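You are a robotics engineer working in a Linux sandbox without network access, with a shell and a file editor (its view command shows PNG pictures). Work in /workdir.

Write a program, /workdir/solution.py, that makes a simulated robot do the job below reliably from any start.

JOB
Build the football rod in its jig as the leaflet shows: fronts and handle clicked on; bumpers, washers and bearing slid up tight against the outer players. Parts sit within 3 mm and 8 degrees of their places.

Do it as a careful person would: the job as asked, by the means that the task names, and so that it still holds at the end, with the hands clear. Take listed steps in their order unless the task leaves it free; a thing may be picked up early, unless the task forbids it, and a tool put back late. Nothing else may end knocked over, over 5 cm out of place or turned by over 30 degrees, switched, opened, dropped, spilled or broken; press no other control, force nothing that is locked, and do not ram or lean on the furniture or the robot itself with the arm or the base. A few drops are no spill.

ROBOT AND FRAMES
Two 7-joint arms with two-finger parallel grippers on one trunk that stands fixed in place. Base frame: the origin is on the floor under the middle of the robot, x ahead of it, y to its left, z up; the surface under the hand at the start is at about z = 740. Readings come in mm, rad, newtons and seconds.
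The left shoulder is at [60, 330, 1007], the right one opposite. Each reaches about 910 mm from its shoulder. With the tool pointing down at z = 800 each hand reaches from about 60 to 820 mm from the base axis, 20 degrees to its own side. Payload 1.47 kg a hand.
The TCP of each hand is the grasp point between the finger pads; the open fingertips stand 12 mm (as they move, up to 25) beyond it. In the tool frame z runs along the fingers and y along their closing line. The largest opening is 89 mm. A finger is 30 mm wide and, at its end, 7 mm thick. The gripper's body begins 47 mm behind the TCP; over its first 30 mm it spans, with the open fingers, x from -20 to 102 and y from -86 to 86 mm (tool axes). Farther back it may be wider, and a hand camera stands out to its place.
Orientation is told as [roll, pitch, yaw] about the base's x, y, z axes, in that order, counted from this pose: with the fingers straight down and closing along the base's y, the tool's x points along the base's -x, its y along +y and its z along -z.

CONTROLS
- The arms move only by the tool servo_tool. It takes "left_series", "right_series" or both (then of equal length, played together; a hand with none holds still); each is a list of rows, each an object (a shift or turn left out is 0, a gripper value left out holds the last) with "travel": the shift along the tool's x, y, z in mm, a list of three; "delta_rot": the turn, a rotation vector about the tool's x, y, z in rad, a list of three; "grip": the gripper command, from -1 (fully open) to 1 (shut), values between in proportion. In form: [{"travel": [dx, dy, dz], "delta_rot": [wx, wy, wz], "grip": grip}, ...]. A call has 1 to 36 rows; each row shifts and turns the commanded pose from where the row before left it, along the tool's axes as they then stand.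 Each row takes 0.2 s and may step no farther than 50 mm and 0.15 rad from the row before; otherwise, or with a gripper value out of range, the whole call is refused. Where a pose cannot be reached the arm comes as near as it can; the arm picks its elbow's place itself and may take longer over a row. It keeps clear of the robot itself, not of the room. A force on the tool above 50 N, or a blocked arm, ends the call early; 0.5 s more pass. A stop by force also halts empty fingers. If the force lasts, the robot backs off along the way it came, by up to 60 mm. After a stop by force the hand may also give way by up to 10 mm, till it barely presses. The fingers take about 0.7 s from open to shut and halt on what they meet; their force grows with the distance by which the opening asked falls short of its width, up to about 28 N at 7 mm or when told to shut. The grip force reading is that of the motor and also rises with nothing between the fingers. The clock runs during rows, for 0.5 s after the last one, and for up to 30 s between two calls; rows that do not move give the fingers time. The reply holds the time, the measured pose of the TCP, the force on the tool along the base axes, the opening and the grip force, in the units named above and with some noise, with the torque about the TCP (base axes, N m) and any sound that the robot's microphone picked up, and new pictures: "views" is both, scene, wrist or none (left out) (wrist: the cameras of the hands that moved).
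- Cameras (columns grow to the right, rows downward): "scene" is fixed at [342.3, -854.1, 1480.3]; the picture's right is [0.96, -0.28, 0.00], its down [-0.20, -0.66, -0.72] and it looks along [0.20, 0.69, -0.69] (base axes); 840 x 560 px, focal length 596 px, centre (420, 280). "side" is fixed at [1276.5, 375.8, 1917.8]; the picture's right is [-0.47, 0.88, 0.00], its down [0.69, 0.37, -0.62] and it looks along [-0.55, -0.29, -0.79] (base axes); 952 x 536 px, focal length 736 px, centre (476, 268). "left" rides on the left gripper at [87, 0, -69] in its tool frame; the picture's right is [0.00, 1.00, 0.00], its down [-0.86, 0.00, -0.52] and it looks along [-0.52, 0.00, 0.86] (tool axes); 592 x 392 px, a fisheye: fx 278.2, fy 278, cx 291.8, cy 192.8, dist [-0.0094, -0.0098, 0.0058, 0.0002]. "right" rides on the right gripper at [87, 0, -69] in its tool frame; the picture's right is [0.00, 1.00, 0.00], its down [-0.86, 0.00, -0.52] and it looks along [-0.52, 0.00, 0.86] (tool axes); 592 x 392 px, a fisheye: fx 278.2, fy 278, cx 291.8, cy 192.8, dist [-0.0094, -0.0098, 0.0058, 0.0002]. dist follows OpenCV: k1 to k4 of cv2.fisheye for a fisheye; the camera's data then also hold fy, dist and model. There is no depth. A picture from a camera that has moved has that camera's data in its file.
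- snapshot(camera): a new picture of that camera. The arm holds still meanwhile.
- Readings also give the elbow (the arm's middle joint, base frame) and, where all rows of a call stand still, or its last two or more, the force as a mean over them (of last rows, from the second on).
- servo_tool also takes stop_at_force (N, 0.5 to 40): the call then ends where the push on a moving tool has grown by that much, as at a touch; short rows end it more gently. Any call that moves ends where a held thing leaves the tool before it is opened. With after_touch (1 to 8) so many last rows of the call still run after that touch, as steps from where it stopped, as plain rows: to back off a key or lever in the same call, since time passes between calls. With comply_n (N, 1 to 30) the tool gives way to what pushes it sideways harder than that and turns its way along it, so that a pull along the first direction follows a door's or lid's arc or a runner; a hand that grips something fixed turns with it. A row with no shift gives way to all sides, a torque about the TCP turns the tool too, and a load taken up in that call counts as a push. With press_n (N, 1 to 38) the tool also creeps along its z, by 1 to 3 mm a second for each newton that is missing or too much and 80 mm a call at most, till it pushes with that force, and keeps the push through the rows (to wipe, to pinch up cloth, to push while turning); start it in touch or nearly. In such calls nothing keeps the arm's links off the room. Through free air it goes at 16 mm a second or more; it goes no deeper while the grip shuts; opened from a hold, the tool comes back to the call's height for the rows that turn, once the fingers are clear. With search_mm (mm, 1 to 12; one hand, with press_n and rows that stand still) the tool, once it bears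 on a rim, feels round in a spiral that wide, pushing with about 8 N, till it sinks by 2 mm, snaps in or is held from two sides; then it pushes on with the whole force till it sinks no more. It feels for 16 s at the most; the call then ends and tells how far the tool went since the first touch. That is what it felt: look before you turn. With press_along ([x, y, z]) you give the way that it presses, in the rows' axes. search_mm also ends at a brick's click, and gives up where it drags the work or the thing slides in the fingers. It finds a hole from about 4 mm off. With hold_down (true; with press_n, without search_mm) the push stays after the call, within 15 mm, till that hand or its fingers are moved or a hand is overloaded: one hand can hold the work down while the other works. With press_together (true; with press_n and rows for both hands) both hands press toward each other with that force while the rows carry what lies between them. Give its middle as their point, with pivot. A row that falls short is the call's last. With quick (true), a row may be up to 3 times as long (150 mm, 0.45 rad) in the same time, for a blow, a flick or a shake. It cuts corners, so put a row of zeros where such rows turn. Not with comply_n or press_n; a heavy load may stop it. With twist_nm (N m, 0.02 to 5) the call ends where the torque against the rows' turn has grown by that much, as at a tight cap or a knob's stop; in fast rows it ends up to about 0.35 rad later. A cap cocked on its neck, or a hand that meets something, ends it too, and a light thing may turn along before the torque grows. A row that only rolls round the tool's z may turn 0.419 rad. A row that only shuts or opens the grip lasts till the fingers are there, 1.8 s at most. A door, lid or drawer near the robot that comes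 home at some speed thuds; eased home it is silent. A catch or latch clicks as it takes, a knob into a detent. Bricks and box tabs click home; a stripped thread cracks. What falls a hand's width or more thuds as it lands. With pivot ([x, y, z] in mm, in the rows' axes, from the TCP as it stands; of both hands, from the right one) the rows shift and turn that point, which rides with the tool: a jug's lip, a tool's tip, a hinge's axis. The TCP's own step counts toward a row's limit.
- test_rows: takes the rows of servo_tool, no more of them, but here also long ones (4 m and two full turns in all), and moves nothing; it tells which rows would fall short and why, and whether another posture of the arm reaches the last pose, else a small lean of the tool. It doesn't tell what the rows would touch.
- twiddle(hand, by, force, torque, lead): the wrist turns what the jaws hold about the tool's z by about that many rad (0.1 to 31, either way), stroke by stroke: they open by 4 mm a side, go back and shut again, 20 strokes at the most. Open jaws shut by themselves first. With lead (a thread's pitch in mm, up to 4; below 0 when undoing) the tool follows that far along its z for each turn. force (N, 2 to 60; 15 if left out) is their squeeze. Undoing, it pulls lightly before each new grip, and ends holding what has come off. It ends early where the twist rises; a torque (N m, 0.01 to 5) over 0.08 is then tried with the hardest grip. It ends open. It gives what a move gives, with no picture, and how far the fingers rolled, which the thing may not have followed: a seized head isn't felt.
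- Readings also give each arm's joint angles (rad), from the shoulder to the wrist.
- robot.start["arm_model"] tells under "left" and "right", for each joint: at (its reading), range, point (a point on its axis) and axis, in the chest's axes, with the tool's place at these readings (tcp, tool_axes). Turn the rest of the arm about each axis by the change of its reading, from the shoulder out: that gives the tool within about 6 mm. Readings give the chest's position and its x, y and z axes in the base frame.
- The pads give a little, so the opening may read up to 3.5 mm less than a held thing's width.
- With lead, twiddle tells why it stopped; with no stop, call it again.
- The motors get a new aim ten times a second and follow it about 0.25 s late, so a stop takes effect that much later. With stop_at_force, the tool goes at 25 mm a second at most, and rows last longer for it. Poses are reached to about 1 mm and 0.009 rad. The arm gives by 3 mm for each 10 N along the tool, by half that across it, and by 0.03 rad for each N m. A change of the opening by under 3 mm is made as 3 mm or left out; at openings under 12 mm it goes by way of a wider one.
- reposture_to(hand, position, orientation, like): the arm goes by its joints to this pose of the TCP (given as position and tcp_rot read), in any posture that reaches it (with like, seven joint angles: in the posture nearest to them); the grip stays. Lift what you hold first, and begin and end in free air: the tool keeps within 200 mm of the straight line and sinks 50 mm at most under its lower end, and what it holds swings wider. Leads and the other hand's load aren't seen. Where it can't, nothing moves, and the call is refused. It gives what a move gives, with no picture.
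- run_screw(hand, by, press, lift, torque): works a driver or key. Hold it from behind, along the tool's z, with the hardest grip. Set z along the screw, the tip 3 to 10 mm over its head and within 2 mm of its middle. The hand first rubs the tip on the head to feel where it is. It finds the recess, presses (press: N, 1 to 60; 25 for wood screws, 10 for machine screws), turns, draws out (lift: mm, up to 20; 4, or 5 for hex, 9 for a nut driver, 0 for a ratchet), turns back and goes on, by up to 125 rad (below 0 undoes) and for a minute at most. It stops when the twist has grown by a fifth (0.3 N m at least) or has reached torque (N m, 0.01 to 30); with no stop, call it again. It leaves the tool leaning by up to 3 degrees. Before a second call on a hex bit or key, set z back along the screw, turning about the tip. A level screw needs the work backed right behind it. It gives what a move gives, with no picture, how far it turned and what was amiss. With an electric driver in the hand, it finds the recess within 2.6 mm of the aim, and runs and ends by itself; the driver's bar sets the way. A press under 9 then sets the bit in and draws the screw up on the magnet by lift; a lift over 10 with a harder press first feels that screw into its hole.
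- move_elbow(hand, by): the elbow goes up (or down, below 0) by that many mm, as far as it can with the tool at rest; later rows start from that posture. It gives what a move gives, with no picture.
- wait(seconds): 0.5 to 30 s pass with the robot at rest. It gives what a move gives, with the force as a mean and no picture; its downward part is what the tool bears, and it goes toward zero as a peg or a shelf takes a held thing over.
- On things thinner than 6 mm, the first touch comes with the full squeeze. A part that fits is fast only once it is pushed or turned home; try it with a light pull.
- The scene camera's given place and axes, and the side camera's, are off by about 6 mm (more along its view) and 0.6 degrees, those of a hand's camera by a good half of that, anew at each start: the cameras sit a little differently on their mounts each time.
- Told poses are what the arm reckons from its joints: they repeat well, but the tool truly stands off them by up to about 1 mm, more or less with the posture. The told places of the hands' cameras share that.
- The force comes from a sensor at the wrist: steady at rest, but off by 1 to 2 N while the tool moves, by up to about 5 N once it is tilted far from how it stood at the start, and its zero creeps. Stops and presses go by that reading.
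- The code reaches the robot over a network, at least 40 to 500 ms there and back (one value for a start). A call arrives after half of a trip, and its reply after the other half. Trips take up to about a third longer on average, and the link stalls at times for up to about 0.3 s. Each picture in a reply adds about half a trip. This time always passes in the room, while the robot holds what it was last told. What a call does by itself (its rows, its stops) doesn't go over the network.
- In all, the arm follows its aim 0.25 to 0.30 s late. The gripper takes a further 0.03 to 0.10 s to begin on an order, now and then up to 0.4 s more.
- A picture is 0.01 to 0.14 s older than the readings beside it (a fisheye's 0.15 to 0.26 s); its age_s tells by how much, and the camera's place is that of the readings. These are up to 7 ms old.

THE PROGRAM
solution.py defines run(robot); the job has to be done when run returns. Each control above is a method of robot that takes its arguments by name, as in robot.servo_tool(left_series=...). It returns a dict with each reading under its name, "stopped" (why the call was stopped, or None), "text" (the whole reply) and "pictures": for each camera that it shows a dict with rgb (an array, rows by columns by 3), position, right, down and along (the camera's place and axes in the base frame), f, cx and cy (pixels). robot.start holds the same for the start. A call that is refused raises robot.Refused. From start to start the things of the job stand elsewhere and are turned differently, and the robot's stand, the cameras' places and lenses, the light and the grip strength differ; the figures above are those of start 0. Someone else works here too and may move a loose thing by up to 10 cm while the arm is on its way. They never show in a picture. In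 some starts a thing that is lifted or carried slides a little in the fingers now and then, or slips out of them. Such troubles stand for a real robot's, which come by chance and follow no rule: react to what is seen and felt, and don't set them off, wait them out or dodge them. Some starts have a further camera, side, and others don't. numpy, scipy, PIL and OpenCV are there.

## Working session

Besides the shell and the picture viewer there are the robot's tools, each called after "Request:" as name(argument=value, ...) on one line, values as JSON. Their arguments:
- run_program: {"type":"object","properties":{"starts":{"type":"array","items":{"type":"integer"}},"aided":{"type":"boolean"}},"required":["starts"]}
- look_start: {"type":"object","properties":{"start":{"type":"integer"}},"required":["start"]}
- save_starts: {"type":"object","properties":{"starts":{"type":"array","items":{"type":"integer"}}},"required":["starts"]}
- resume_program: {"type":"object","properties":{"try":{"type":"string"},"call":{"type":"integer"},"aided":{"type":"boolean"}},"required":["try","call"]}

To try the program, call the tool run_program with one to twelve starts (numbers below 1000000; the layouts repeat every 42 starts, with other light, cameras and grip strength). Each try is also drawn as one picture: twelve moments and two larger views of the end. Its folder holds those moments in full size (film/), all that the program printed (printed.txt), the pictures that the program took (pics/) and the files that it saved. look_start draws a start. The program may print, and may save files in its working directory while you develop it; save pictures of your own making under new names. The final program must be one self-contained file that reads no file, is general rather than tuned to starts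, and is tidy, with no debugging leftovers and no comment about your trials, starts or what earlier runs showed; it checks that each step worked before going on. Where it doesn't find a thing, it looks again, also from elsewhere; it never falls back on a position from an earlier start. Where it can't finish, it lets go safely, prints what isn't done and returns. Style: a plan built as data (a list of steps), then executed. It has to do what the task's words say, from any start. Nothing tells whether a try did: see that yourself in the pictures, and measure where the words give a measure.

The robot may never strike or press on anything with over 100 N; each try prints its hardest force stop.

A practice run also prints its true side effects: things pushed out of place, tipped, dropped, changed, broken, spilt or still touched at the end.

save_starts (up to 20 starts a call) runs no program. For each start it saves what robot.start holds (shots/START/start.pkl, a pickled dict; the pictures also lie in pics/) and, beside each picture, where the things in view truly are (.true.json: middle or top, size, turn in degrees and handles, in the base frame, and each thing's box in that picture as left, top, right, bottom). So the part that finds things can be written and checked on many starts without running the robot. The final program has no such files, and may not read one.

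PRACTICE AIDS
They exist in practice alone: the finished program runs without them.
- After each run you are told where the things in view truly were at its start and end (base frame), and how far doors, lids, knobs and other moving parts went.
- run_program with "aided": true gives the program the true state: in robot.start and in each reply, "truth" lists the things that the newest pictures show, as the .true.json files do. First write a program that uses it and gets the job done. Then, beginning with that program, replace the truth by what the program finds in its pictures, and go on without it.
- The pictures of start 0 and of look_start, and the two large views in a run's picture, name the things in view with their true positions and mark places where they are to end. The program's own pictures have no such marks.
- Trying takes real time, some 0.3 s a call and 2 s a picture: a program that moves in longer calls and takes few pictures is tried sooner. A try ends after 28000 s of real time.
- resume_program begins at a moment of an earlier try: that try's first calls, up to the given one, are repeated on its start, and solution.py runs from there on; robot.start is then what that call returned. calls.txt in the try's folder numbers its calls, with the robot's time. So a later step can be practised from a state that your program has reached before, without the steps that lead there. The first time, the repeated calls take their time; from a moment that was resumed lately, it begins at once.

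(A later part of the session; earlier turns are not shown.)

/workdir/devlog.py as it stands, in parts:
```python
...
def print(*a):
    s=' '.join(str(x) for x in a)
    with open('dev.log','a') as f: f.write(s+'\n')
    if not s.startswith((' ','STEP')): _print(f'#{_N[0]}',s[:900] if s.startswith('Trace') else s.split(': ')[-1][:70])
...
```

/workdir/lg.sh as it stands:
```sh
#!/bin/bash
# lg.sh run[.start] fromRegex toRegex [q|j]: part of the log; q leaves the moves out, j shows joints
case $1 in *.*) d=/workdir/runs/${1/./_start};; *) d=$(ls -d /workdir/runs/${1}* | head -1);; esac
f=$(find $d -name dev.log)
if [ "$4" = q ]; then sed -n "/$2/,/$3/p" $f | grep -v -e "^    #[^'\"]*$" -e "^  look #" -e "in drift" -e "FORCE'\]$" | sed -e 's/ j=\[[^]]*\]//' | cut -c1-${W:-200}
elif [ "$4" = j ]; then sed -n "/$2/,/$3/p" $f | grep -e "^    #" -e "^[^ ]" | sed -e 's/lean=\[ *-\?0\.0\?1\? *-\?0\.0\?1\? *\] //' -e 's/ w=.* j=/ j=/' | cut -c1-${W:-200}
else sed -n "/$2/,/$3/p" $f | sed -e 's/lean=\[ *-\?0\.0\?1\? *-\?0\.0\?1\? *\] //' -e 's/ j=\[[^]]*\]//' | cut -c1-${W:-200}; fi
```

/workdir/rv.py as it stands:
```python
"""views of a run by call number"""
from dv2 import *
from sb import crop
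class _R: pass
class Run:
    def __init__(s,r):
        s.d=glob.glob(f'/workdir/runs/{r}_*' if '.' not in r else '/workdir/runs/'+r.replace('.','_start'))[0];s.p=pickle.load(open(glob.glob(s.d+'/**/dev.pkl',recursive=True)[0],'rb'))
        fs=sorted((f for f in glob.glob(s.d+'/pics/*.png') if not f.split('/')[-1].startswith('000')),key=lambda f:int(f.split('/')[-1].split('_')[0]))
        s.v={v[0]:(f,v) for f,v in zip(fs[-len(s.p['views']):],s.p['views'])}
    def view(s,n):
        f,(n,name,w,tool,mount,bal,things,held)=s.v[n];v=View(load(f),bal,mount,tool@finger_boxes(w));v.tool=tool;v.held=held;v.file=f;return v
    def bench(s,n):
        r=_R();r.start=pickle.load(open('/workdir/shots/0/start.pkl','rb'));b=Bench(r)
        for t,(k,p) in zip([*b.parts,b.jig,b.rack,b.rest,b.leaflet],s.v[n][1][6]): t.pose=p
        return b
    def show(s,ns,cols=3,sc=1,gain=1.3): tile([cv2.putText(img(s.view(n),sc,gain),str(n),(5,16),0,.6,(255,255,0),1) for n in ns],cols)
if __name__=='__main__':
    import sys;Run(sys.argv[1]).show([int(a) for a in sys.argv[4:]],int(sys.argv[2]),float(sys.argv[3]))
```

Request:
run_program(starts=[45,46,47,49,52,53,55,56,57,58,59,61])

```text
start 45: the program ran to its end; ended at 913 s after 430 calls; force stops 0; side effects: none; picture: runs/028_start45/film.png
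truly, at the start (base frame, mm): player back middle [431.0, -164.0, 747.0], turned 20.0 degrees; player back middle [695.0, -304.0, 747.0], turned -70.0 degrees; player back middle [326.0, -215.0, 747.0], turned -15.0 degrees; football rod middle [732.0, 43.0, 772.0], turned 179.0 degrees; rod washer middle [638.0, 186.0, 764.0], turned -175.0 degrees; rod bumper middle [642.0, 136.0, 763.0], turned -175.0 degrees; rod bumper middle [648.0, 71.0, 763.0], turned -175.0 degrees; rod washer middle [653.0, 22.0, 764.0], turned -175.0 degrees; rod bearing middle [658.0, -33.0, 767.0], turned -175.0 degrees; player front middle [368.0, 282.0, 747.0], turned -31.0 degrees; player front middle [628.0, 572.0, 747.0], turned -129.0 degrees; player front middle [623.0, 410.0, 747.0], turned 22.0 degrees; rod handle middle [667.0, -148.0, 764.0], turned -175.0 degrees
truly, at the end (base frame, mm): player back middle [532.0, 86.0, 789.0], turned -90.0 degrees; player back middle [532.0, -99.0, 789.0], turned -90.0 degrees; player back middle [532.0, 271.0, 789.0], turned -90.0 degrees; football rod middle [546.0, -24.0, 796.0], turned 0.0 degrees; rod washer middle [546.0, 315.0, 795.0], turned 0.0 degrees; rod bumper middle [546.0, 300.0, 795.0], turned 0.0 degrees; rod bumper middle [546.0, -129.0, 795.0], turned 0.0 degrees; rod washer middle [545.0, -144.0, 795.0], turned 180.0 degrees; rod bearing middle [546.0, -162.0, 795.0], turned 180.0 degrees; player front middle [532.0, -100.0, 803.0], turned -89.0 degrees; player front middle [532.0, 271.0, 803.0], turned -90.0 degrees; player front middle [532.0, 86.0, 803.0], turned -90.0 degrees; rod handle middle [545.0, -389.0, 795.0], turned 179.0 degrees
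#430 The football rod is built.

start 46: the program ran to its end; ended at 1013 s after 565 calls; force stops 0; side effects: none; picture: runs/028_start46/film.png
truly, at the start (base frame, mm): player back middle [380.0, -258.0, 747.0], turned -99.0 degrees; player back middle [367.0, -478.0, 747.0], turned 101.0 degrees; player back middle [576.0, -336.0, 747.0], turned 75.0 degrees; football rod middle [788.0, -100.0, 772.0], turned 178.0 degrees; rod washer middle [693.0, 73.0, 764.0], turned -175.0 degrees; rod bumper middle [697.0, 23.0, 763.0], turned -175.0 degrees; rod bumper middle [703.0, -41.0, 763.0], turned -175.0 degrees; rod washer middle [707.0, -91.0, 764.0], turned -175.0 degrees; rod bearing middle [712.0, -146.0, 767.0], turned -175.0 degrees; player front middle [509.0, 195.0, 747.0], turned -64.0 degrees; player front middle [697.0, 215.0, 747.0], turned 152.0 degrees; player front middle [633.0, 340.0, 747.0], turned -108.0 degrees; rod handle middle [721.0, -261.0, 764.0], turned -175.0 degrees; fittings rack middle [708.0, -116.0, 749.0], turned -85.0 degrees
truly, at the end (base frame, mm): player back middle [582.0, 120.0, 789.0], turned -90.0 degrees; player back middle [582.0, -250.0, 789.0], turned -90.0 degrees; player back middle [582.0, -64.0, 789.0], turned -90.0 degrees; football rod middle [596.0, -175.0, 796.0], turned 180.0 degrees; rod washer middle [595.0, 164.0, 795.0], turned 179.0 degrees; rod bumper middle [595.0, 149.0, 795.0], turned 179.0 degrees; rod bumper middle [597.0, -280.0, 795.0], turned 180.0 degrees; rod washer middle [597.0, -295.0, 795.0], turned 180.0 degrees; rod bearing middle [597.0, -313.0, 795.0], turned -180.0 degrees; player front middle [583.0, -250.0, 803.0], turned -90.0 degrees; player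 front middle [582.0, 120.0, 803.0], turned -90.0 degrees; player front middle [582.0, -65.0, 803.0], turned -90.0 degrees; rod handle middle [598.0, -540.0, 795.0], turned 180.0 degrees
#57 the back slipped out of the fingers
#89 the back slipped out of the fingers
#101 the back slipped out of the fingers
#473 the bearing slipped out of the fingers
#565 The football rod is built.

start 47: the program ran to its end; ended at 912 s after 478 calls; force stops 0; side effects: none; picture: runs/028_start47/film.png
truly, at the start (base frame, mm): player back middle [356.0, -245.0, 747.0], turned -96.0 degrees; player back middle [553.0, -354.0, 747.0], turned -64.0 degrees; player back middle [695.0, -392.0, 747.0], turned 1.0 degrees; football rod middle [747.0, -59.0, 772.0], turned 180.0 degrees; rod washer middle [685.0, 166.0, 764.0], turned 175.0 degrees; rod bumper middle [681.0, 116.0, 763.0], turned 175.0 degrees; rod bumper middle [676.0, 51.0, 763.0], turned 175.0 degrees; rod washer middle [672.0, 1.0, 764.0], turned 175.0 degrees; rod bearing middle [667.0, -54.0, 767.0], turned 175.0 degrees; player front middle [607.0, 457.0, 747.0], turned -66.0 degrees; player front middle [639.0, 290.0, 747.0], turned 116.0 degrees; player front middle [457.0, 415.0, 747.0], turned -12.0 degrees; rod handle middle [657.0, -168.0, 764.0], turned 175.0 degrees; fittings rack middle [668.0, -24.0, 749.0], turned -95.0 degrees
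truly, at the end (base frame, mm): player back middle [532.0, 170.0, 789.0], turned -90.0 degrees; player back middle [532.0, -14.0, 789.0], turned -90.0 degrees; player back middle [532.0, -200.0, 789.0], turned -90.0 degrees; football rod middle [546.0, -124.0, 796.0], turned 180.0 degrees; rod washer middle [546.0, 215.0, 795.0], turned 0.0 degrees; rod bumper middle [546.0, 200.0, 795.0], turned 180.0 degrees; rod bumper middle [545.0, -229.0, 795.0], turned 2.0 degrees; rod washer middle [546.0, -244.0, 795.0], turned 177.0 degrees; rod bearing middle [545.0, -262.0, 795.0], turned 177.0 degrees; player front middle [532.0, -15.0, 803.0], turned -90.0 degrees; player front middle [532.0, 170.0, 803.0], turned -91.0 degrees; player front middle [532.0, -200.0, 803.0], turned -90.0 degrees; rod handle middle [546.0, -489.0, 795.0], turned 179.0 degrees
#174 the front slipped out of the fingers
#478 The football rod is built.

start 49: the program ran to its end; ended at 913 s after 536 calls; force stops 0; side effects: none; picture: runs/028_start49/film.png
truly, at the start (base frame, mm): player back middle [508.0, -319.0, 747.0], turned -84.0 degrees; player back middle [429.0, -205.0, 747.0], turned -164.0 degrees; player back middle [676.0, -397.0, 747.0], turned 3.0 degrees; football rod middle [792.0, -42.0, 772.0], turned 179.0 degrees; rod washer middle [686.0, 130.0, 764.0], turned -174.0 degrees; rod bumper middle [691.0, 80.0, 763.0], turned -174.0 degrees; rod bumper middle [699.0, 16.0, 763.0], turned -174.0 degrees; rod washer middle [704.0, -34.0, 764.0], turned -174.0 degrees; rod bearing middle [710.0, -88.0, 767.0], turned -174.0 degrees; player front middle [707.0, 311.0, 747.0], turned 159.0 degrees; player front middle [523.0, 327.0, 747.0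], turned 108.0 degrees; player front middle [734.0, 455.0, 747.0], turned -141.0 degrees; rod handle middle [723.0, -203.0, 764.0], turned -174.0 degrees; fittings rack middle [706.0, -59.0, 749.0], turned -84.0 degrees
truly, at the end (base frame, mm): player back middle [582.0, -15.0, 789.0], turned -90.0 degrees; player back middle [582.0, 170.0, 789.0], turned -90.0 degrees; player back middle [582.0, -200.0, 789.0], turned -90.0 degrees; football rod middle [596.0, -125.0, 796.0], turned 180.0 degrees; rod washer middle [596.0, 214.0, 795.0], turned 180.0 degrees; rod bumper middle [596.0, 199.0, 795.0], turned 180.0 degrees; rod bumper middle [596.0, -230.0, 795.0], turned 0.0 degrees; rod washer middle [596.0, -244.0, 795.0], turned 0.0 degrees; rod bearing middle [596.0, -263.0, 795.0], turned -179.0 degrees; player front middle [582.0, 170.0, 803.0], turned -89.0 degrees; player front middle [582.0, -200.0, 803.0], turned -89.0 degrees; player front middle [582.0, -15.0, 803.0], turned -90.0 degrees; rod handle middle [597.0, -490.0, 795.0], turned 180.0 degrees
truly, parts that move: air scrubber filter door turns from 0 (shut) to 110 (open) degrees: 0 at the start, 0 to 0 on the way, 0 at the end
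#161 the front is not where it was
#276 the bumper slipped out of the fingers
#536 The football rod is built.

start 52: the program ran to its end; ended at 935 s after 538 calls; force stops 0; side effects: none; picture: runs/028_start52/film.png
truly, at the start (base frame, mm): player back middle [643.0, -372.0, 747.0], turned 150.0 degrees; player back middle [560.0, -366.0, 747.0], turned 2.0 degrees; player back middle [346.0, -409.0, 747.0], turned 70.0 degrees; football rod middle [728.0, -36.0, 772.0], turned 178.0 degrees; rod washer middle [644.0, 156.0, 764.0], turned -179.0 degrees; rod bumper middle [645.0, 106.0, 763.0], turned -179.0 degrees; rod bumper middle [646.0, 41.0, 763.0], turned -179.0 degrees; rod washer middle [647.0, -9.0, 764.0], turned -179.0 degrees; rod bearing middle [648.0, -64.0, 767.0], turned -179.0 degrees; player front middle [538.0, 257.0, 747.0], turned 91.0 degrees; player front middle [561.0, 389.0, 747.0], turned -2.0 degrees; player front middle [434.0, 471.0, 747.0], turned -97.0 degrees; rod handle middle [650.0, -179.0, 764.0], turned -179.0 degrees
truly, at the end (base frame, mm): player back middle [532.0, -15.0, 789.0], turned -90.0 degrees; player back middle [532.0, 170.0, 789.0], turned -90.0 degrees; player back middle [532.0, -200.0, 789.0], turned -90.0 degrees; football rod middle [546.0, -125.0, 796.0], turned 180.0 degrees; rod washer middle [546.0, 214.0, 795.0], turned 180.0 degrees; rod bumper middle [546.0, 199.0, 795.0], turned -180.0 degrees; rod bumper middle [546.0, -230.0, 795.0], turned 178.0 degrees; rod washer middle [546.0, -245.0, 795.0], turned 172.0 degrees; rod bearing middle [546.0, -263.0, 796.0], turned 169.0 degrees; player front middle [532.0, 170.0, 803.0], turned -89.0 degrees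; player front middle [532.0, -15.0, 803.0], turned -89.0 degrees; player front middle [532.0, -200.0, 803.0], turned -89.0 degrees; rod handle middle [546.0, -490.0, 795.0], turned 180.0 degrees
#50 the back is not where it was
#538 The football rod is built.

start 53: the program ran to its end; ended at 825 s after 448 calls; force stops 0; side effects: none; picture: runs/028_start53/film.png
truly, at the start (base frame, mm): player back middle [444.0, -352.0, 747.0], turned -140.0 degrees; player back middle [647.0, -390.0, 747.0], turned 131.0 degrees; player back middle [338.0, -140.0, 747.0], turned 46.0 degrees; football rod middle [724.0, -17.0, 772.0], turned -179.0 degrees; rod washer middle [655.0, 163.0, 764.0], turned -178.0 degrees; rod bumper middle [656.0, 113.0, 763.0], turned -178.0 degrees; rod bumper middle [658.0, 48.0, 763.0], turned -178.0 degrees; rod washer middle [659.0, -2.0, 764.0], turned -178.0 degrees; rod bearing middle [661.0, -57.0, 767.0], turned -178.0 degrees; player front middle [722.0, 274.0, 747.0], turned 94.0 degrees; player front middle [510.0, 367.0, 747.0], turned -134.0 degrees; player front middle [647.0, 419.0, 747.0], turned 69.0 degrees; rod handle middle [664.0, -172.0, 764.0], turned -178.0 degrees; fittings rack middle [659.0, -27.0, 749.0], turned -88.0 degrees; rod rest middle [723.0, -17.0, 756.0], turned -89.0 degrees
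truly, at the end (base frame, mm): player back middle [532.0, 36.0, 789.0], turned -90.0 degrees; player back middle [533.0, -150.0, 789.0], turned -90.0 degrees; player back middle [532.0, 220.0, 789.0], turned -90.0 degrees; football rod middle [547.0, -74.0, 796.0], turned 179.0 degrees; rod washer middle [545.0, 265.0, 795.0], turned 178.0 degrees; rod bumper middle [545.0, 250.0, 795.0], turned 178.0 degrees; rod bumper middle [547.0, -179.0, 795.0], turned -180.0 degrees; rod washer middle [547.0, -194.0, 795.0], turned 177.0 degrees; rod bearing middle [547.0, -212.0, 796.0], turned 179.0 degrees; player front middle [532.0, 221.0, 803.0], turned -90.0 degrees; player front middle [533.0, -150.0, 803.0], turned -90.0 degrees; player front middle [532.0, 36.0, 803.0], turned -90.0 degrees; rod handle middle [548.0, -439.0, 795.0], turned 180.0 degrees
#448 The football rod is built.

start 55: the program ran to its end; ended at 956 s after 496 calls; force stops 0; side effects: none; picture: runs/028_start55/film.png
truly, at the start (base frame, mm): player back middle [459.0, -147.0, 747.0], turned -119.0 degrees; player back middle [659.0, -264.0, 747.0], turned 178.0 degrees; player back middle [576.0, -271.0, 747.0], turned -23.0 degrees; football rod middle [790.0, 100.0, 772.0], turned 179.0 degrees; rod washer middle [698.0, 219.0, 764.0], turned -178.0 degrees; rod bumper middle [699.0, 169.0, 763.0], turned -178.0 degrees; rod bumper middle [701.0, 104.0, 763.0], turned -178.0 degrees; rod washer middle [702.0, 54.0, 764.0], turned -178.0 degrees; rod bearing middle [704.0, -1.0, 767.0], turned -178.0 degrees; player front middle [613.0, 488.0, 747.0], turned 105.0 degrees; player front middle [643.0, 580.0, 747.0], turned -118.0 degrees; player front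 middle [556.0, 382.0, 747.0], turned 57.0 degrees; rod handle middle [707.0, -116.0, 764.0], turned -178.0 degrees
truly, at the end (base frame, mm): player back middle [582.0, 270.0, 789.0], turned -90.0 degrees; player back middle [582.0, -100.0, 789.0], turned -90.0 degrees; player back middle [582.0, 85.0, 789.0], turned -90.0 degrees; football rod middle [596.0, -24.0, 796.0], turned 0.0 degrees; rod washer middle [596.0, 315.0, 795.0], turned 0.0 degrees; rod bumper middle [595.0, 301.0, 795.0], turned 0.0 degrees; rod bumper middle [596.0, -129.0, 795.0], turned 180.0 degrees; rod washer middle [596.0, -144.0, 795.0], turned 180.0 degrees; rod bearing middle [596.0, -162.0, 795.0], turned 0.0 degrees; player front middle [582.0, 270.0, 803.0], turned -89.0 degrees; player front middle [582.0, 85.0, 803.0], turned -90.0 degrees; player front middle [582.0, -100.0, 803.0], turned -89.0 degrees; rod handle middle [597.0, -389.0, 795.0], turned 179.0 degrees
#496 The football rod is built.

start 56: the program ran to its end; ended at 783 s after 439 calls; force stops 0; side effects: none; picture: runs/028_start56/film.png
truly, at the start (base frame, mm): player back middle [410.0, -169.0, 747.0], turned -111.0 degrees; player back middle [519.0, -278.0, 747.0], turned -70.0 degrees; player back middle [434.0, -422.0, 747.0], turned 38.0 degrees; football rod middle [723.0, 31.0, 772.0], turned -180.0 degrees; rod washer middle [657.0, 193.0, 764.0], turned 177.0 degrees; rod bumper middle [654.0, 143.0, 763.0], turned 177.0 degrees; rod bumper middle [651.0, 79.0, 763.0], turned 177.0 degrees; rod washer middle [648.0, 29.0, 764.0], turned 177.0 degrees; rod bearing middle [645.0, -26.0, 767.0], turned 177.0 degrees; player front middle [334.0, 409.0, 747.0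], turned -50.0 degrees; player front middle [396.0, 242.0, 747.0], turned 160.0 degrees; player front middle [585.0, 486.0, 747.0], turned -135.0 degrees; rod handle middle [639.0, -141.0, 764.0], turned 177.0 degrees; fittings rack middle [646.0, 4.0, 749.0], turned -93.0 degrees
truly, at the end (base frame, mm): player back middle [532.0, 270.0, 789.0], turned -90.0 degrees; player back middle [532.0, -100.0, 789.0], turned -90.0 degrees; player back middle [532.0, 85.0, 789.0], turned -90.0 degrees; football rod middle [546.0, -25.0, 796.0], turned 0.0 degrees; rod washer middle [546.0, 314.0, 795.0], turned 0.0 degrees; rod bumper middle [546.0, 299.0, 795.0], turned 180.0 degrees; rod bumper middle [546.0, -129.0, 795.0], turned 179.0 degrees; rod washer middle [546.0, -144.0, 795.0], turned -3.0 degrees; rod bearing middle [546.0, -163.0, 795.0], turned -9.0 degrees; player front middle [532.0, -100.0, 803.0], turned -90.0 degrees; player front middle [532.0, 85.0, 803.0], turned -90.0 degrees; player front middle [532.0, 270.0, 803.0], turned -90.0 degrees; rod handle middle [546.0, -390.0, 795.0], turned 179.0 degrees
truly, parts that move: air scrubber filter door turns from 0 (shut) to 110 (open) degrees: 0 at the start, 0 to 0 on the way, 0 at the end
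#53 the back slipped out of the fingers
#439 The football rod is built.

start 57: the program ran to its end; ended at 2560 s after 1040 calls; force stops 0; side effects: none; picture: runs/028_start57/film.png
truly, at the start (base frame, mm): player back middle [516.0, -200.0, 747.0], turned -99.0 degrees; player back middle [433.0, -342.0, 747.0], turned -14.0 degrees; player back middle [583.0, -360.0, 747.0], turned 104.0 degrees; football rod middle [787.0, 43.0, 772.0], turned 178.0 degrees; rod washer middle [712.0, 240.0, 764.0], turned 178.0 degrees; rod bumper middle [710.0, 190.0, 763.0], turned 178.0 degrees; rod bumper middle [708.0, 125.0, 763.0], turned 178.0 degrees; rod washer middle [706.0, 75.0, 764.0], turned 178.0 degrees; rod bearing middle [705.0, 20.0, 767.0], turned 178.0 degrees; player front middle [719.0, 546.0, 747.0], turned 47.0 degrees; player front middle [378.0, 360.0, 747.0], turned -53.0 degrees; player front middle [668.0, 386.0, 747.0], turned 25.0 degrees; rod handle middle [701.0, -95.0, 764.0], turned 178.0 degrees
truly, at the end (base frame, mm): player back middle [504.0, 290.0, 799.0], turned -74.0 degrees; player back middle [556.0, 112.0, 799.0], turned -74.0 degrees; player back middle [608.0, -65.0, 799.0], turned -74.0 degrees; football rod middle [600.0, 11.0, 806.0], turned -161.0 degrees; rod washer middle [504.0, 339.0, 805.0], turned 11.0 degrees; rod bumper middle [508.0, 324.0, 805.0], turned 14.0 degrees; rod bumper middle [631.0, -93.0, 806.0], turned -164.0 degrees; rod washer middle [636.0, -110.0, 807.0], turned -2.0 degrees; rod bearing middle [355.0, -6.0, 759.0], turned -98.0 degrees; player front middle [504.0, 290.0, 813.0], turned -74.0 degrees; player front middle [608.0, -65.0, 813.0], turned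 -74.0 degrees; player front middle [556.0, 112.0, 813.0], turned -74.0 degrees; rod handle middle [701.0, -95.0, 764.0], turned 178.0 degrees; fittings rack middle [706.0, 50.0, 749.0], turned -92.0 degrees; rod rest middle [788.0, 43.0, 756.0], turned -92.0 degrees
truly, parts that move: air scrubber filter door turns from 0 (shut) to 110 (open) degrees: 0 at the start, 0 to 0 on the way, 0 at the end
#313 the washer is not where it was
#450 the bearing does not go over the rod's end
#466 the bearing is not where it was
#688 a bearing is nowhere to be seen
#724 the fingers met something beside the bearing
#855 a bearing is nowhere to be seen
#914 the bearing is not on the rod
#947 the bearing is not on the rod
#967 the bearing is not where it was
#1012 the bearing is not on the rod
#1027 the bearing could not be carried on (out of reach)
#1040 slide the bearing on; click the handle on; see that the right side is

start 58: the program ran to its end; ended at 856 s after 477 calls; force stops 0; side effects: none; picture: runs/028_start58/film.png
truly, at the start (base frame, mm): player back middle [429.0, -297.0, 747.0], turned -139.0 degrees; player back middle [672.0, -297.0, 747.0], turned 69.0 degrees; player back middle [540.0, -374.0, 747.0], turned -155.0 degrees; football rod middle [785.0, 2.0, 772.0], turned 177.0 degrees; rod washer middle [714.0, 191.0, 764.0], turned 176.0 degrees; rod bumper middle [711.0, 141.0, 763.0], turned 176.0 degrees; rod bumper middle [706.0, 77.0, 763.0], turned 176.0 degrees; rod washer middle [703.0, 27.0, 764.0], turned 176.0 degrees; rod bearing middle [699.0, -28.0, 767.0], turned 176.0 degrees; player front middle [710.0, 334.0, 747.0], turned 176.0 degrees; player front middle [531.0, 376.0, 747.0], turned 66.0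 degrees; player front middle [610.0, 461.0, 747.0], turned 86.0 degrees; rod handle middle [690.0, -143.0, 764.0], turned 176.0 degrees
truly, at the end (base frame, mm): player back middle [582.0, 221.0, 789.0], turned -90.0 degrees; player back middle [582.0, -149.0, 789.0], turned -90.0 degrees; player back middle [582.0, 36.0, 789.0], turned -90.0 degrees; football rod middle [596.0, -74.0, 796.0], turned 0.0 degrees; rod washer middle [595.0, 265.0, 795.0], turned -3.0 degrees; rod bumper middle [596.0, 250.0, 795.0], turned 180.0 degrees; rod bumper middle [597.0, -179.0, 795.0], turned 0.0 degrees; rod washer middle [597.0, -194.0, 795.0], turned 180.0 degrees; rod bearing middle [597.0, -212.0, 795.0], turned 2.0 degrees; player front middle [582.0, 36.0, 803.0], turned -90.0 degrees; player front middle [582.0, -150.0, 803.0], turned -89.0 degrees; player front middle [582.0, 221.0, 803.0], turned -90.0 degrees; rod handle middle [597.0, -439.0, 795.0], turned 179.0 degrees
#88 the back is not where it was
#477 The football rod is built.

start 59: the program ran to its end; ended at 820 s after 454 calls; force stops 0; side effects: none; picture: runs/028_start59/film.png
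truly, at the start (base frame, mm): player back middle [403.0, -158.0, 747.0], turned 46.0 degrees; player back middle [485.0, -330.0, 747.0], turned -81.0 degrees; player back middle [559.0, -512.0, 747.0], turned -46.0 degrees; football rod middle [733.0, -65.0, 772.0], turned -179.0 degrees; rod washer middle [673.0, 65.0, 764.0], turned 179.0 degrees; rod bumper middle [672.0, 15.0, 763.0], turned 179.0 degrees; rod bumper middle [670.0, -50.0, 763.0], turned 179.0 degrees; rod washer middle [669.0, -100.0, 764.0], turned 179.0 degrees; rod bearing middle [668.0, -155.0, 767.0], turned 179.0 degrees; player front middle [370.0, 184.0, 747.0], turned 21.0 degrees; player front middle [564.0, 381.0, 747.0], turned 12.0 degrees; player front middle [639.0, 245.0, 747.0], turned 12.0 degrees; rod handle middle [665.0, -270.0, 764.0], turned 179.0 degrees; fittings rack middle [668.0, -125.0, 749.0], turned -91.0 degrees
truly, at the end (base frame, mm): player back middle [532.0, 171.0, 789.0], turned -90.0 degrees; player back middle [532.0, -14.0, 789.0], turned -90.0 degrees; player back middle [533.0, -200.0, 789.0], turned -90.0 degrees; football rod middle [546.0, -124.0, 796.0], turned 0.0 degrees; rod washer middle [545.0, 216.0, 795.0], turned 0.0 degrees; rod bumper middle [545.0, 200.0, 795.0], turned 0.0 degrees; rod bumper middle [547.0, -229.0, 795.0], turned 0.0 degrees; rod washer middle [547.0, -244.0, 795.0], turned 1.0 degrees; rod bearing middle [547.0, -262.0, 795.0], turned 180.0 degrees; player front middle [533.0, -200.0, 803.0], turned -89.0 degrees; player front middle [532.0, -14.0, 803.0], turned -90.0 degrees; player front middle [532.0, 171.0, 803.0], turned -90.0 degrees; rod handle middle [547.0, -489.0, 795.0], turned 175.0 degrees
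#454 The football rod is built.

start 61: the program ran to its end; ended at 1157 s after 512 calls; force stops 0; side effects: none; picture: runs/028_start61/film.png
truly, at the start (base frame, mm): player back middle [679.0, -364.0, 747.0], turned -95.0 degrees; player back middle [680.0, -454.0, 747.0], turned 120.0 degrees; player back middle [535.0, -430.0, 747.0], turned 64.0 degrees; football rod middle [796.0, -40.0, 772.0], turned 180.0 degrees; rod washer middle [688.0, 152.0, 764.0], turned -178.0 degrees; rod bumper middle [689.0, 102.0, 763.0], turned -178.0 degrees; rod bumper middle [692.0, 37.0, 763.0], turned -178.0 degrees; rod washer middle [693.0, -13.0, 764.0], turned -178.0 degrees; rod bearing middle [696.0, -68.0, 767.0], turned -178.0 degrees; player front middle [537.0, 259.0, 747.0], turned 72.0 degrees; player front middle [511.0, 371.0, 747.0], turned -101.0 degrees; player front middle [674.0, 290.0, 747.0], turned 18.0 degrees; rod handle middle [699.0, -183.0, 764.0], turned -178.0 degrees; fittings rack middle [693.0, -38.0, 749.0], turned -88.0 degrees
truly, at the end (base frame, mm): player back middle [582.0, 170.0, 789.0], turned -90.0 degrees; player back middle [582.0, -14.0, 789.0], turned -90.0 degrees; player back middle [582.0, -199.0, 789.0], turned -90.0 degrees; football rod middle [596.0, -124.0, 796.0], turned 0.0 degrees; rod washer middle [596.0, -244.0, 795.0], turned -180.0 degrees; rod bumper middle [595.0, 200.0, 795.0], turned 180.0 degrees; rod bumper middle [596.0, -230.0, 795.0], turned 0.0 degrees; rod washer middle [596.0, 214.0, 795.0], turned 1.0 degrees; rod bearing middle [597.0, -263.0, 795.0], turned 177.0 degrees; player front middle [582.0, 170.0, 803.0], turned -90.0 degrees; player front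 middle [582.0, -14.0, 803.0], turned -90.0 degrees; player front middle [582.0, -200.0, 803.0], turned -89.0 degrees; rod handle middle [597.0, -489.0, 795.0], turned 180.0 degrees
#54 the back slipped out of the fingers
#104 the back slipped out of the fingers
#155 the front slipped out of the fingers
#210 the front slipped out of the fingers
#393 the washer slipped out of the fingers
#512 The football rod is built.
```

```bash
cd /workdir; W=200 ./lg.sh 028.57 "STEP 17" "does not go over" | grep -v "^    #.*swing" | cut -c1-200 | head -70
```

```text
STEP 17 slide the bearing on after call 393 t=776 cpu=63
  plan_grasp: right bearing [703.  19.] cost 0.52 tool [ 0.  3. 16.] [-0.2 -0.   0. ] yaw -1.6 open 52.0
    #394 778s r n=3  p=[558.2 -144.2 980.5] yaw=-3.14 w=60.0 g=0.0 F=[-1.4 0.2 -0.5] 
    #396 783s r n=4  p=[701.5 6.8 826.5] yaw=1.55 lean=[0.2 0. ] w=52.0 g=0.1 F=[-1.1 0.2 -0.3] 
  look #397 right by take/fetch w=52.0
  fit bearing in refit a=0.81/104 d=[1.8 0.8 0. ] [-0.   0.  -0.3] at [705.1  19.4 767. ] 
  fit bearing in refit a=0.77/104 d=[1.7 0.8 0. ] [-0.   0.  -0.3] at [705.   19.5 767. ] 
    #398 785s r n=1  p=[704.5 8.5 821.6] yaw=1.54 lean=[ 0.2 -0. ] w=52.0 g=0.0 F=[-1.1 0.3 -0.1] 
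    #399 787s r n=5 saf p=[704.5 16.3 783.1] yaw=1.54 lean=[ 0.2 -0. ] w=52.0 g=0.2 F=[-1.4 0.3 -0.1] 
    #400 788s r n=1  p=[704.3 16.1 782.9] yaw=1.54 lean=[ 0.2 -0. ] w=37.6 g=28.1 F=[-1.2 0.3 -0.2] 
    #401 796s r n=36  p=[700.9 -261.0 797.8] yaw=2.88 lean=[ 0.03 -0.  ] w=37.6 g=27.9 F=[-1.1 0.2 -0.8] 
    #402 804s r n=36  p=[608.6 -448.4 797.1] yaw=-1.57 lean=[-0.2 -0. ] w=37.6 g=28.2 F=[-1.4 0.4 -0.4] 
    #403 806s r n=4  p=[594.3 -431.5 812.1] yaw=-1.57 lean=[-0.2 -0. ] w=37.6 g=27.5 F=[-1.0 0.7 -0.4] 
  look #404 right by look_at_load/g w=37.6
  look_at_load: [0.64 0.67 0.86] in tool [-1.9 -0.7 20.9] bearing at [ 593.7 -437.4  792. ] x[1. 0. 0.] y[-0.    0.99  0.13]  (3s)
  fit rod in fit_rod a=0.32/209 d=[ 0.6  1.1 -0. ] [-0.  0.  0.] at [595.5 -24.1 796.3] 
    #405 810s r n=2  p=[594.7 -408.4 815.0] yaw=-1.58 lean=[-0.33  0.  ] w=37.6 g=27.6 F=[-1.2 0.8 -0.7] 
    #406 811s r n=1  p=[594.6 -406.3 815.1] yaw=-1.58 lean=[-0.33  0.  ] w=37.6 g=27.7 F=[-0.8 0.3 -0.5] 
    #407 812s r n=1  p=[594.1 -407.3 815.2] yaw=-1.58 lean=[-0.33  0.  ] w=37.6 g=28.1 F=[-0.8 0.3 -0.5] 
    #408 815s r n=7 saf p=[594.3 -404.1 815.4] yaw=-1.58 lean=[-0.33 -0.  ] w=37.6 g=28.2 F=[-0.1 -2.0 -0.5] ['stopped in row 7 (right hand): FORCE']
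    #409 817s r n=6  p=[594.3 -414.1 815.9] yaw=-1.57 lean=[-0.33 -0.01] w=37.6 g=27.6 F=[-0.9 0.2 -0.3] 
    #410 819s r n=8  p=[594.0 -424.1 815.4] yaw=-1.57 lean=[-0.33 -0.01] w=37.6 g=27.7 F=[-1.1 0.2 -0.5] 
  look #411 right by look_at_load/g w=37.6
  look_at_load: [0.79 0.81 0.81] in tool [-2.6 -0.8 20.9] bearing at [ 593.3 -433.3  796.4] x[1. 0. 0.] y[-0.  1.  0.]  (2s)
  fit rod in fit_rod a=0.28/217 d=[-2.2 -0.8 -0. ] [ 0. -0.  0.] at [595.1 -26.  796.3] 
    #412 823s r n=1  p=[594.0 -406.3 813.3] yaw=-1.57 lean=[-0.32  0.  ] w=37.6 g=28.4 F=[-0.9 -0.1 -0.5] 
    #413 825s r n=7 saf p=[594.4 -404.2 813.1] yaw=-1.58 lean=[-0.33  0.  ] w=37.6 g=27.7 F=[0.0 -1.7 -0.2] ['stopped in row 7 (right hand): FORCE']
    #414 827s r n=6  p=[594.7 -413.4 813.8] yaw=-1.58 lean=[-0.32 -0.  ] w=37.6 g=27.6 F=[-1.1 0.1 -0.5] 
    #415 830s r n=7  p=[594.3 -423.4 816.0] yaw=-1.57 lean=[-0.33 -0.  ] w=37.6 g=28.1 F=[-0.7 0.2 -0.6] 
  look #416 right by look_at_load/g w=37.6
  look_at_load: [0.75 0.78 0.76] in tool [-2.1 -1.1 20.9] bearing at [ 593.3 -432.1  796.9] x[ 1. -0. -0.] y[ 0.  1. -0.]  (2s)
  fit rod in fit_rod a=0.28/220 d=[-2.6  0.  -0. ] [-0. -0. -0.] at [594.7 -25.2 796.2] 
    #417 834s r n=1  p=[594.4 -407.2 817.6] yaw=-1.57 lean=[-0.33 -0.  ] w=37.6 g=27.8 F=[-0.9 0.3 -0.3] 
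    #418 836s r n=7 saf p=[594.3 -403.3 817.3] yaw=-1.58 lean=[-0.33 -0.  ] w=37.6 g=27.8 F=[-0.4 -2.3 -0.1] ['stopped in row 7 (right hand): FORCE']
    #419 838s r n=6  p=[594.2 -414.3 817.0] yaw=-1.57 lean=[-0.32 -0.  ] w=37.6 g=27.9 F=[-0.9 0.2 -0.8] 
    #420 841s r n=8  p=[593.8 -423.3 815.4] yaw=-1.57 lean=[-0.32 -0.  ] w=37.6 g=27.6 F=[-0.9 0.1 -0.5] 
  look #421 right by look_at_load/g w=37.6
  look_at_load: [0.76 0.78 0.78] in tool [-2.7 -0.9 20.9] bearing at [ 593.  -432.4  796.4] x[ 1.    0.01 -0.  ] y[-0.01  1.    0.01]  (3s)
  fit rod in fit_rod a=0.23/214 d=[ 0.4  0.3 -0. ] [-0.  0. -0.] at [595.3 -24.9 796.3] 
    #422 845s r n=1  p=[595.6 -405.9 815.2] yaw=-1.57 lean=[-0.32 -0.  ] w=37.6 g=27.6 F=[-0.9 0.3 -0.7] 
    #423 846s r n=1  p=[596.6 -406.8 815.4] yaw=-1.57 lean=[-0.32 -0.  ] w=37.6 g=27.4 F=[-1.1 0.2 -0.6] 
    #424 847s r n=1  p=[595.5 -406.3 815.3] yaw=-1.57 lean=[-0.32 -0.  ] w=37.6 g=27.4 F=[-1.0 -0.1 -0.3] 
    #425 848s r n=1  p=[596.6 -406.9 815.3] yaw=-1.57 lean=[-0.32 -0.  ] w=37.6 g=27.7 F=[-1.2 0.2 -0.4] 
    #426 850s r n=7 saf p=[596.1 -403.4 815.3] yaw=-1.58 lean=[-0.33 -0.  ] w=37.6 g=28.2 F=[-1.9 -1.9 0.0] ['stopped in row 7 (right hand): FORCE']
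    #427 852s r n=6  p=[596.3 -413.8 814.5] yaw=-1.58 lean=[-0.33 -0.  ] w=37.6 g=27.9 F=[-0.5 0.4 -0.3] 
    #428 855s r n=7  p=[594.0 -423.9 814.1] yaw=-1.57 lean=[-0.33 -0.  ] w=37.6 g=27.8 F=[-1.2 -0.1 -0.7] 
  look #429 right by look_at_load/g w=37.6
  look_at_load: [0.78 0.79 0.8 ] in tool [-2.9 -0.7 20.8] bearing at [ 593.3 -433.3  795.3] x[ 1.  0. -0.] y[-0.  1. -0.]  (3s)
  fit rod in fit_rod a=0.26/221 d=[ 1.6  1.1 -0. ] [-0.  0.  0.] at [596.4 -24.1 796.3] 
    #430 859s r n=1  p=[592.4 -406.5 815.1] yaw=-1.57 lean=[-0.33 -0.  ] w=37.6 g=27.7 F=[-0.8 -0.3 -0.3] 
    #431 861s r n=7 saf p=[592.2 -404.7 815.3] yaw=-1.58 lean=[-0.33 -0.  ] w=37.6 g=28.3 F=[-0.3 -1.6 -0.1] ['stopped in row 7 (right hand): FORCE']
    #432 863s r n=5  p=[592.6 -414.2 814.9] yaw=-1.57 lean=[-0.32 -0.  ] w=37.6 g=28.2 F=[-1.1 0.2 -0.2] 
    #433 865s r n=6  p=[594.5 -423.5 814.9] yaw=-1.57 lean=[-0.32 -0.  ] w=37.6 g=27.8 F=[-0.7 0.1 -0.5] 
  look #434 right by look_at_load/g w=37.6
  look_at_load: [0.79 0.81 0.79] in tool [-2.2 -1.2 20.8] bearing at [ 593.3 -432.1  795.8] x[ 1.  0. -0.] y[-0.    1.    0.01]  (3s)
  fit rod in fit_rod a=0.28/217 d=[ 1.2 -0.2  0. ] [ 0.  0. -0.] at [596.2 -25.4 796.3] 
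    #435 869s r n=1  p=[594.2 -407.0 815.7] yaw=-1.57 lean=[-0.32 -0.  ] w=37.6 g=28.2 F=[-0.8 0.3 -0.6] 
    #436 870s r n=1  p=[594.3 -407.1 815.7] yaw=-1.57 lean=[-0.32 -0.  ] w=37.6 g=27.6 F=[-0.8 0.3 -0.4] 
    #437 871s r n=1  p=[594.8 -405.8 814.6] yaw=-1.57 lean=[-0.32 -0.  ] w=37.6 g=27.7 F=[-1.0 0.0 -0.2] 
    #438 872s r n=1  p=[595.2 -407.4 815.7] yaw=-1.57 lean=[-0.32 -0.  ] w=37.6 g=28.1 F=[-0.8 0.3 -0.6] 
    #439 874s r n=7 saf p=[594.0 -404.1 815.1] yaw=-1.58 lean=[-0.33  0.  ] w=37.6 g=27.7 F=[0.1 -1.5 -0.5] ['stopped in row 7 (right hand): FORCE']
    #440 876s r n=6  p=[595.8 -414.3 815.7] yaw=-1.58 lean=[-0.33 -0.  ] w=37.6 g=27.6 F=[-0.8 0.2 -0.3] 
    #441 879s r n=8  p=[595.0 -423.9 814.9] yaw=-1.57 lean=[-0.32 -0.  ] w=37.6 g=28.0 F=[-1.2 0.2 -0.2] 
  look #442 right by look_at_load/g w=37.6
  look_at_load: [0.81 0.81 0.81] in tool [-2.4 -1.2 20.8] bearing at [ 593.9 -432.8  795.9] x[ 1.  0. -0.] y[-0.    1.    0.01]  (2s)
  fit rod in fit_rod a=0.27/220 d=[ 1.1  0.5 -0. ] [-0.  0.  0.] at [595.9 -24.7 796.3] 
    #443 883s r n=1  p=[594.7 -406.6 811.5] yaw=-1.57 lean=[-0.32  0.  ] w=37.6 g=28.1 F=[-0.8 0.4 -0.4] 
    #444 886s r n=7 saf p=[594.5 -405.3 811.8] yaw=-1.58 lean=[-0.33 -0.  ] w=37.6 g=27.6 F=[-0.1 -1.7 -0.4] ['stopped in row 7 (right hand): FORCE']
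    #445 887s r n=5  p=[594.7 -414.3 812.1] yaw=-1.58 lean=[-0.33 -0.01] w=37.6 g=28.0 F=[-1.1 0.5 -0.4] 
    #446 890s r n=8  p=[594.9 -424.4 814.4] yaw=-1.57 lean=[-0.32 -0.  ] w=37.6 g=27.6 F=[-0.9 0.5 -0.5] 
```

```bash
cd /workdir && python rv.py 028.57 2 1 404 416; W=160 ./lg.sh 028.57 "STEP 14" "STEP 17" q | grep -e "fit rod" -e STEP -e gap_of -e "^[a-z]" | cut -c1-160
```

```text
STEP 14 slide the right bumper on after call 244 t=480 cpu=53
  fit rod in fit_rod a=0.87/180 d=[ 1.3 -0.9 -0.5] [-0.  -0.   0.2] at [595.  -26.1 795.7] 
  gap_of: 0.3 best 0.93 n=1 
STEP 15 slide the left washer on after call 307 t=613 cpu=59
slide the left washer on: the washer is not where it was
  fit rod in fit_rod a=0.89/44 d=[-0.6  1.2  0.1] [-0. -0.  0.] at [594.3 -24.  796.4] 
  gap_of: -0.1 best 1.00 n=1 
STEP 16 slide the right washer on after call 338 t=676 cpu=61
  fit rod in fit_rod a=0.84/152 d=[ 0.5 -1.1 -0.1] [-0.   0.   0.1] at [597.2 -26.4 796.1] 
  gap_of: 2.4 best 0.87 n=1 
  fit rod in fit_rod a=0.51/263 d=[ 0.3 -0.  -0. ] [-0.  0.  0.] at [597.5 -25.2 796.2] 
  gap_of: 0.9 best 0.68 n=1 
STEP 17 slide the bearing on after call 393 t=776 cpu=63
```

View /workdir/tmp/a.png

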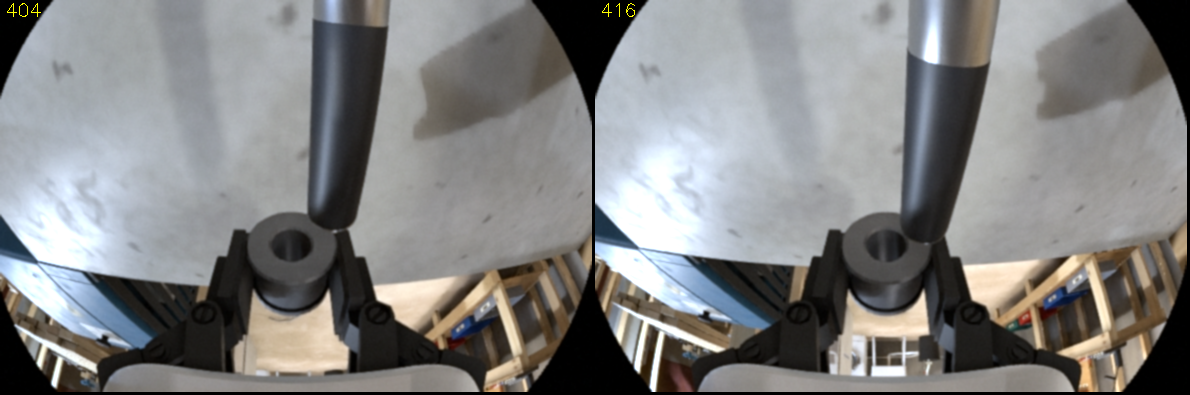

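```bash
cd /workdir && W=200 ./lg.sh 028.57 "STEP 16" "STEP 17" | grep -v "^    #.*swing" | cut -c1-170 | tail -58
```

```text
  fit washer in refit a=0.93/28 d=[2.2 0.3 0. ] [ 0.   0.  -0.9] at [706.8  73.9 764. ] 
    #345 689s r n=1  p=[707.1 54.5 825.5] yaw=-1.61 lean=[ 0.5  -0.02] w=45.6 g=0.1 F=[-0.8 0.1 -0.4] 
    #346 690s r n=1  p=[706.7 54.7 824.1] yaw=-1.61 lean=[ 0.5  -0.02] w=45.6 g=0.1 F=[-0.6 0.5 -0.4] 
    #347 692s r n=6 saf p=[707.3 74.5 788.9] yaw=-1.61 lean=[ 0.5  -0.02] w=45.6 g=0.0 F=[-1.2 0.6 -0.1] 
    #348 694s r n=1  p=[707.3 74.4 788.9] yaw=-1.61 lean=[ 0.5  -0.02] w=31.6 g=28.0 F=[-0.9 0.8 -0.4] 
    #349 702s r n=36  p=[700.3 -239.2 799.7] yaw=-1.61 lean=[ 0.5  -0.02] w=31.6 g=27.7 F=[-1.0 0.8 -0.6] 
    #350 708s r n=29  p=[593.4 -417.8 821.5] yaw=-1.58 lean=[ 0.5  -0.01] w=31.6 g=28.1 F=[-1.3 0.7 -0.1] 
  look #351 right by look_at_load/g w=31.6
  look_at_load: [0.86 0.94 0.91] in tool [-10.9  -0.3  21.6] washer at [ 593.2 -416.9  797.3] x[ 1.   -0.01  0.  ] y[ 0.01  1.   -0.  ] 
  fit rod in fit_rod a=0.84/152 d=[ 0.5 -1.1 -0.1] [-0.   0.   0.1] at [597.2 -26.4 796.1] 
    #352 711s r n=1  p=[596.8 -403.4 820.8] yaw=-1.58 lean=[ 0.5  -0.01] w=31.6 g=27.9 F=[-1.2 0.2 -0.1] 
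    #353 712s r n=1  p=[596.7 -402.6 820.3] yaw=-1.58 lean=[ 0.5 -0. ] w=31.6 g=28.3 F=[-1.4 0.4 -0.6] 
    #354 713s r n=1  p=[596.7 -402.6 820.4] yaw=-1.58 lean=[ 0.5 -0. ] w=31.6 g=27.7 F=[-1.3 0.5 -0.6] 
    #355 714s r n=1  p=[596.3 -403.7 820.3] yaw=-1.58 lean=[ 0.5 -0. ] w=31.6 g=27.8 F=[-1.3 0.4 -0.7] 
    #356 716s r n=7 saf p=[596.7 -390.2 820.0] yaw=-1.58 lean=[ 0.5 -0. ] w=31.6 g=27.4 F=[-1.2 0.4 -0.4] 
    #357 717s r n=2  p=[596.6 -388.4 820.0] yaw=-1.57 lean=[ 0.5 -0. ] w=31.6 g=27.7 F=[-1.3 0.0 -0.1] 
    #358 719s r n=3 saf p=[596.1 -384.0 820.1] yaw=-1.57 lean=[ 0.5 -0. ] w=31.6 g=28.1 F=[-1.1 0.2 -0.4] 
    #359 721s r n=6 saf p=[597.1 -372.8 820.4] yaw=-1.58 lean=[ 0.5 -0. ] w=31.6 g=27.7 F=[-1.0 0.2 -0.4] 
    #360 723s r n=8 saf p=[596.7 -344.1 820.2] yaw=-1.58 lean=[ 0.5  -0.01] w=31.6 g=28.0 F=[-0.8 0.1 -0.5] 
    #361 726s r n=8 saf p=[597.1 -299.3 820.6] yaw=-1.57 lean=[ 0.5 -0. ] w=31.6 g=27.9 F=[-1.1 0.4 -0.4] 
    #362 728s r n=8 saf p=[596.5 -254.9 820.3] yaw=-1.58 lean=[ 0.5 -0. ] w=31.6 g=28.2 F=[-1.0 0.5 -0.3] 
    #363 731s r n=8 saf p=[598.0 -210.5 820.7] yaw=-1.58 lean=[ 0.5 -0. ] w=31.6 g=27.9 F=[-1.8 0.2 -0.3] 
    #364 734s r n=8 saf p=[597.5 -165.2 820.8] yaw=-1.58 lean=[ 0.5 -0. ] w=31.6 g=27.9 F=[-1.9 0.2 0.1] 
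    #365 736s r n=6 saf p=[597.4 -153.8 820.9] yaw=-1.57 lean=[0.5 0. ] w=31.6 g=27.4 F=[-1.6 0.3 -0.2] 
    #366 737s r n=2  p=[597.5 -150.6 820.7] yaw=-1.58 lean=[ 0.5 -0. ] w=31.6 g=27.6 F=[-1.5 0.1 -0.1] 
    #367 738s r n=1  p=[597.4 -150.0 820.4] yaw=-1.58 lean=[ 0.5 -0. ] w=31.6 g=28.1 F=[-3.4 -0.6 1.6] 
    #368 739s r n=2  p=[597.2 -146.7 820.4] yaw=-1.57 lean=[0.5 0. ] w=31.6 g=27.5 F=[-1.6 0.3 0.1] 
    #369 740s r n=3 saf p=[597.5 -144.5 820.3] yaw=-1.58 lean=[ 0.51 -0.  ] w=31.6 g=28.1 F=[-2.5 -2.7 0.5] 
    #370 742s r n=2  p=[597.7 -144.1 820.5] yaw=-1.57 lean=[0.5 0. ] w=31.6 g=28.1 F=[-3.0 -6.3 -0.5] 
    #371 743s r n=2  p=[597.3 -144.4 820.3] yaw=-1.58 lean=[ 0.51 -0.01] w=31.6 g=27.8 F=[-1.4 -3.6 0.2] 
    #372 744s r n=2  p=[597.2 -144.6 820.7] yaw=-1.57 lean=[ 0.51 -0.01] w=31.6 g=27.8 F=[-0.9 -2.5 -1.5] 
    #373 746s r n=1  p=[597.3 -146.3 820.7] yaw=-1.56 lean=[0.51 0.  ] w=31.6 g=28.1 F=[-2.2 0.2 -0.2] 
    #374 747s r n=1  p=[597.4 -146.3 820.8] yaw=-1.56 lean=[0.51 0.  ] w=40.8 g=0.1 F=[-1.2 0.2 -0.2] 
    #375 748s r n=3  p=[597.4 -168.1 859.8] yaw=-1.56 lean=[0.51 0.  ] w=40.8 g=0.0 F=[-1.1 0.2 -0.5] 
    #376 752s r n=16  p=[559.1 -143.0 868.6] yaw=3.14 w=59.6 g=0.0 F=[-1.7 0.2 -0.3] 
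  look #377 right by look_at/gap_of w=59.6
  fit jig in drift a=0.88/129 d=[-0.3 -0.4 -0.2] [ 0. -0.  0.] at [581.4  85.  740. ] 
  gap_of: 2.4 best 0.87 n=1 
    #378 757s r n=14  p=[594.6 -166.7 858.7] yaw=-1.58 w=20.8 g=0.0 F=[-1.2 0.0 -0.2] 
  look #379 right by shove/fit_ring w=20.8
  fit rod in fit_rod a=0.51/263 d=[ 0.3 -0.  -0. ] [-0.  0.  0.] at [597.5 -25.2 796.2] 
    #380 758s r n=1  p=[596.8 -166.8 841.9] yaw=-1.58 w=20.8 g=0.2 F=[-1.0 0.4 0.1] 
    #381 759s r n=1  p=[596.5 -167.0 841.8] yaw=-1.58 w=20.8 g=0.1 F=[-1.1 0.5 -0.4] 
    #382 760s r n=1  p=[597.5 -167.5 842.8] yaw=-1.58 w=20.8 g=0.0 F=[-1.3 0.4 -0.2] 
    #383 761s r n=1  p=[596.8 -166.9 842.9] yaw=-1.58 w=20.8 g=0.0 F=[-1.3 0.2 -0.2] 
    #384 764s r n=4 saf p=[596.8 -166.6 814.5] yaw=-1.58 w=20.8 g=0.0 F=[-1.4 0.5 -0.3] 
    #385 765s r n=2  p=[597.2 -164.2 814.7] yaw=-1.58 w=20.8 g=0.1 F=[-1.3 0.5 -0.5] 
    #386 766s r n=2  p=[597.3 -161.7 814.7] yaw=-1.58 w=20.8 g=0.0 F=[-1.1 0.1 -0.2] 
    #387 768s r n=3 saf p=[597.1 -160.4 814.2] yaw=-1.57 w=20.8 g=0.1 F=[-1.2 -0.5 -0.1] ['stopped in row 3 (right hand): FORCE']
    #388 769s r n=2  p=[597.0 -160.4 814.1] yaw=-1.58 w=20.8 g=0.9 F=[-1.8 -4.8 0.8] 
    #389 770s r n=2  p=[596.9 -160.4 814.1] yaw=-1.57 w=20.8 g=0.1 F=[-1.0 -2.3 0.1] 
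    #390 772s r n=1  p=[597.5 -160.7 815.1] yaw=-1.57 w=20.8 g=0.3 F=[-1.5 0.3 -0.3] 
    #391 772s r n=4  p=[597.6 -161.7 817.3] yaw=-1.57 w=20.4 g=7.2 F=[-1.3 1.5 2.7] ['stopped in row 1 (right hand): the held thing left the tool']
    #392 776s r n=15  p=[558.8 -143.7 868.3] yaw=-3.14 w=60.0 g=0.0 F=[-1.0 0.2 -0.6] 
  look #393 right by look_at/gap_of w=60.0
  fit jig in drift a=0.77/130 d=[ 0.1 -0.4 -0.2] [ 0. -0.  0.] at [581.8  84.9 740.1] 
  gap_of: 0.9 best 0.68 n=1 
STEP 17 slide the bearing on after call 393 t=776 cpu=63
```

```bash
cd /workdir && python - <<'E'
from rv import *
R=Run('028.57');ns=[n for n in R.v if 345<n<400];print(ns);R.show(ns[-6:],3,.7)
E
```

```text
[351, 377, 379, 393, 397]
```

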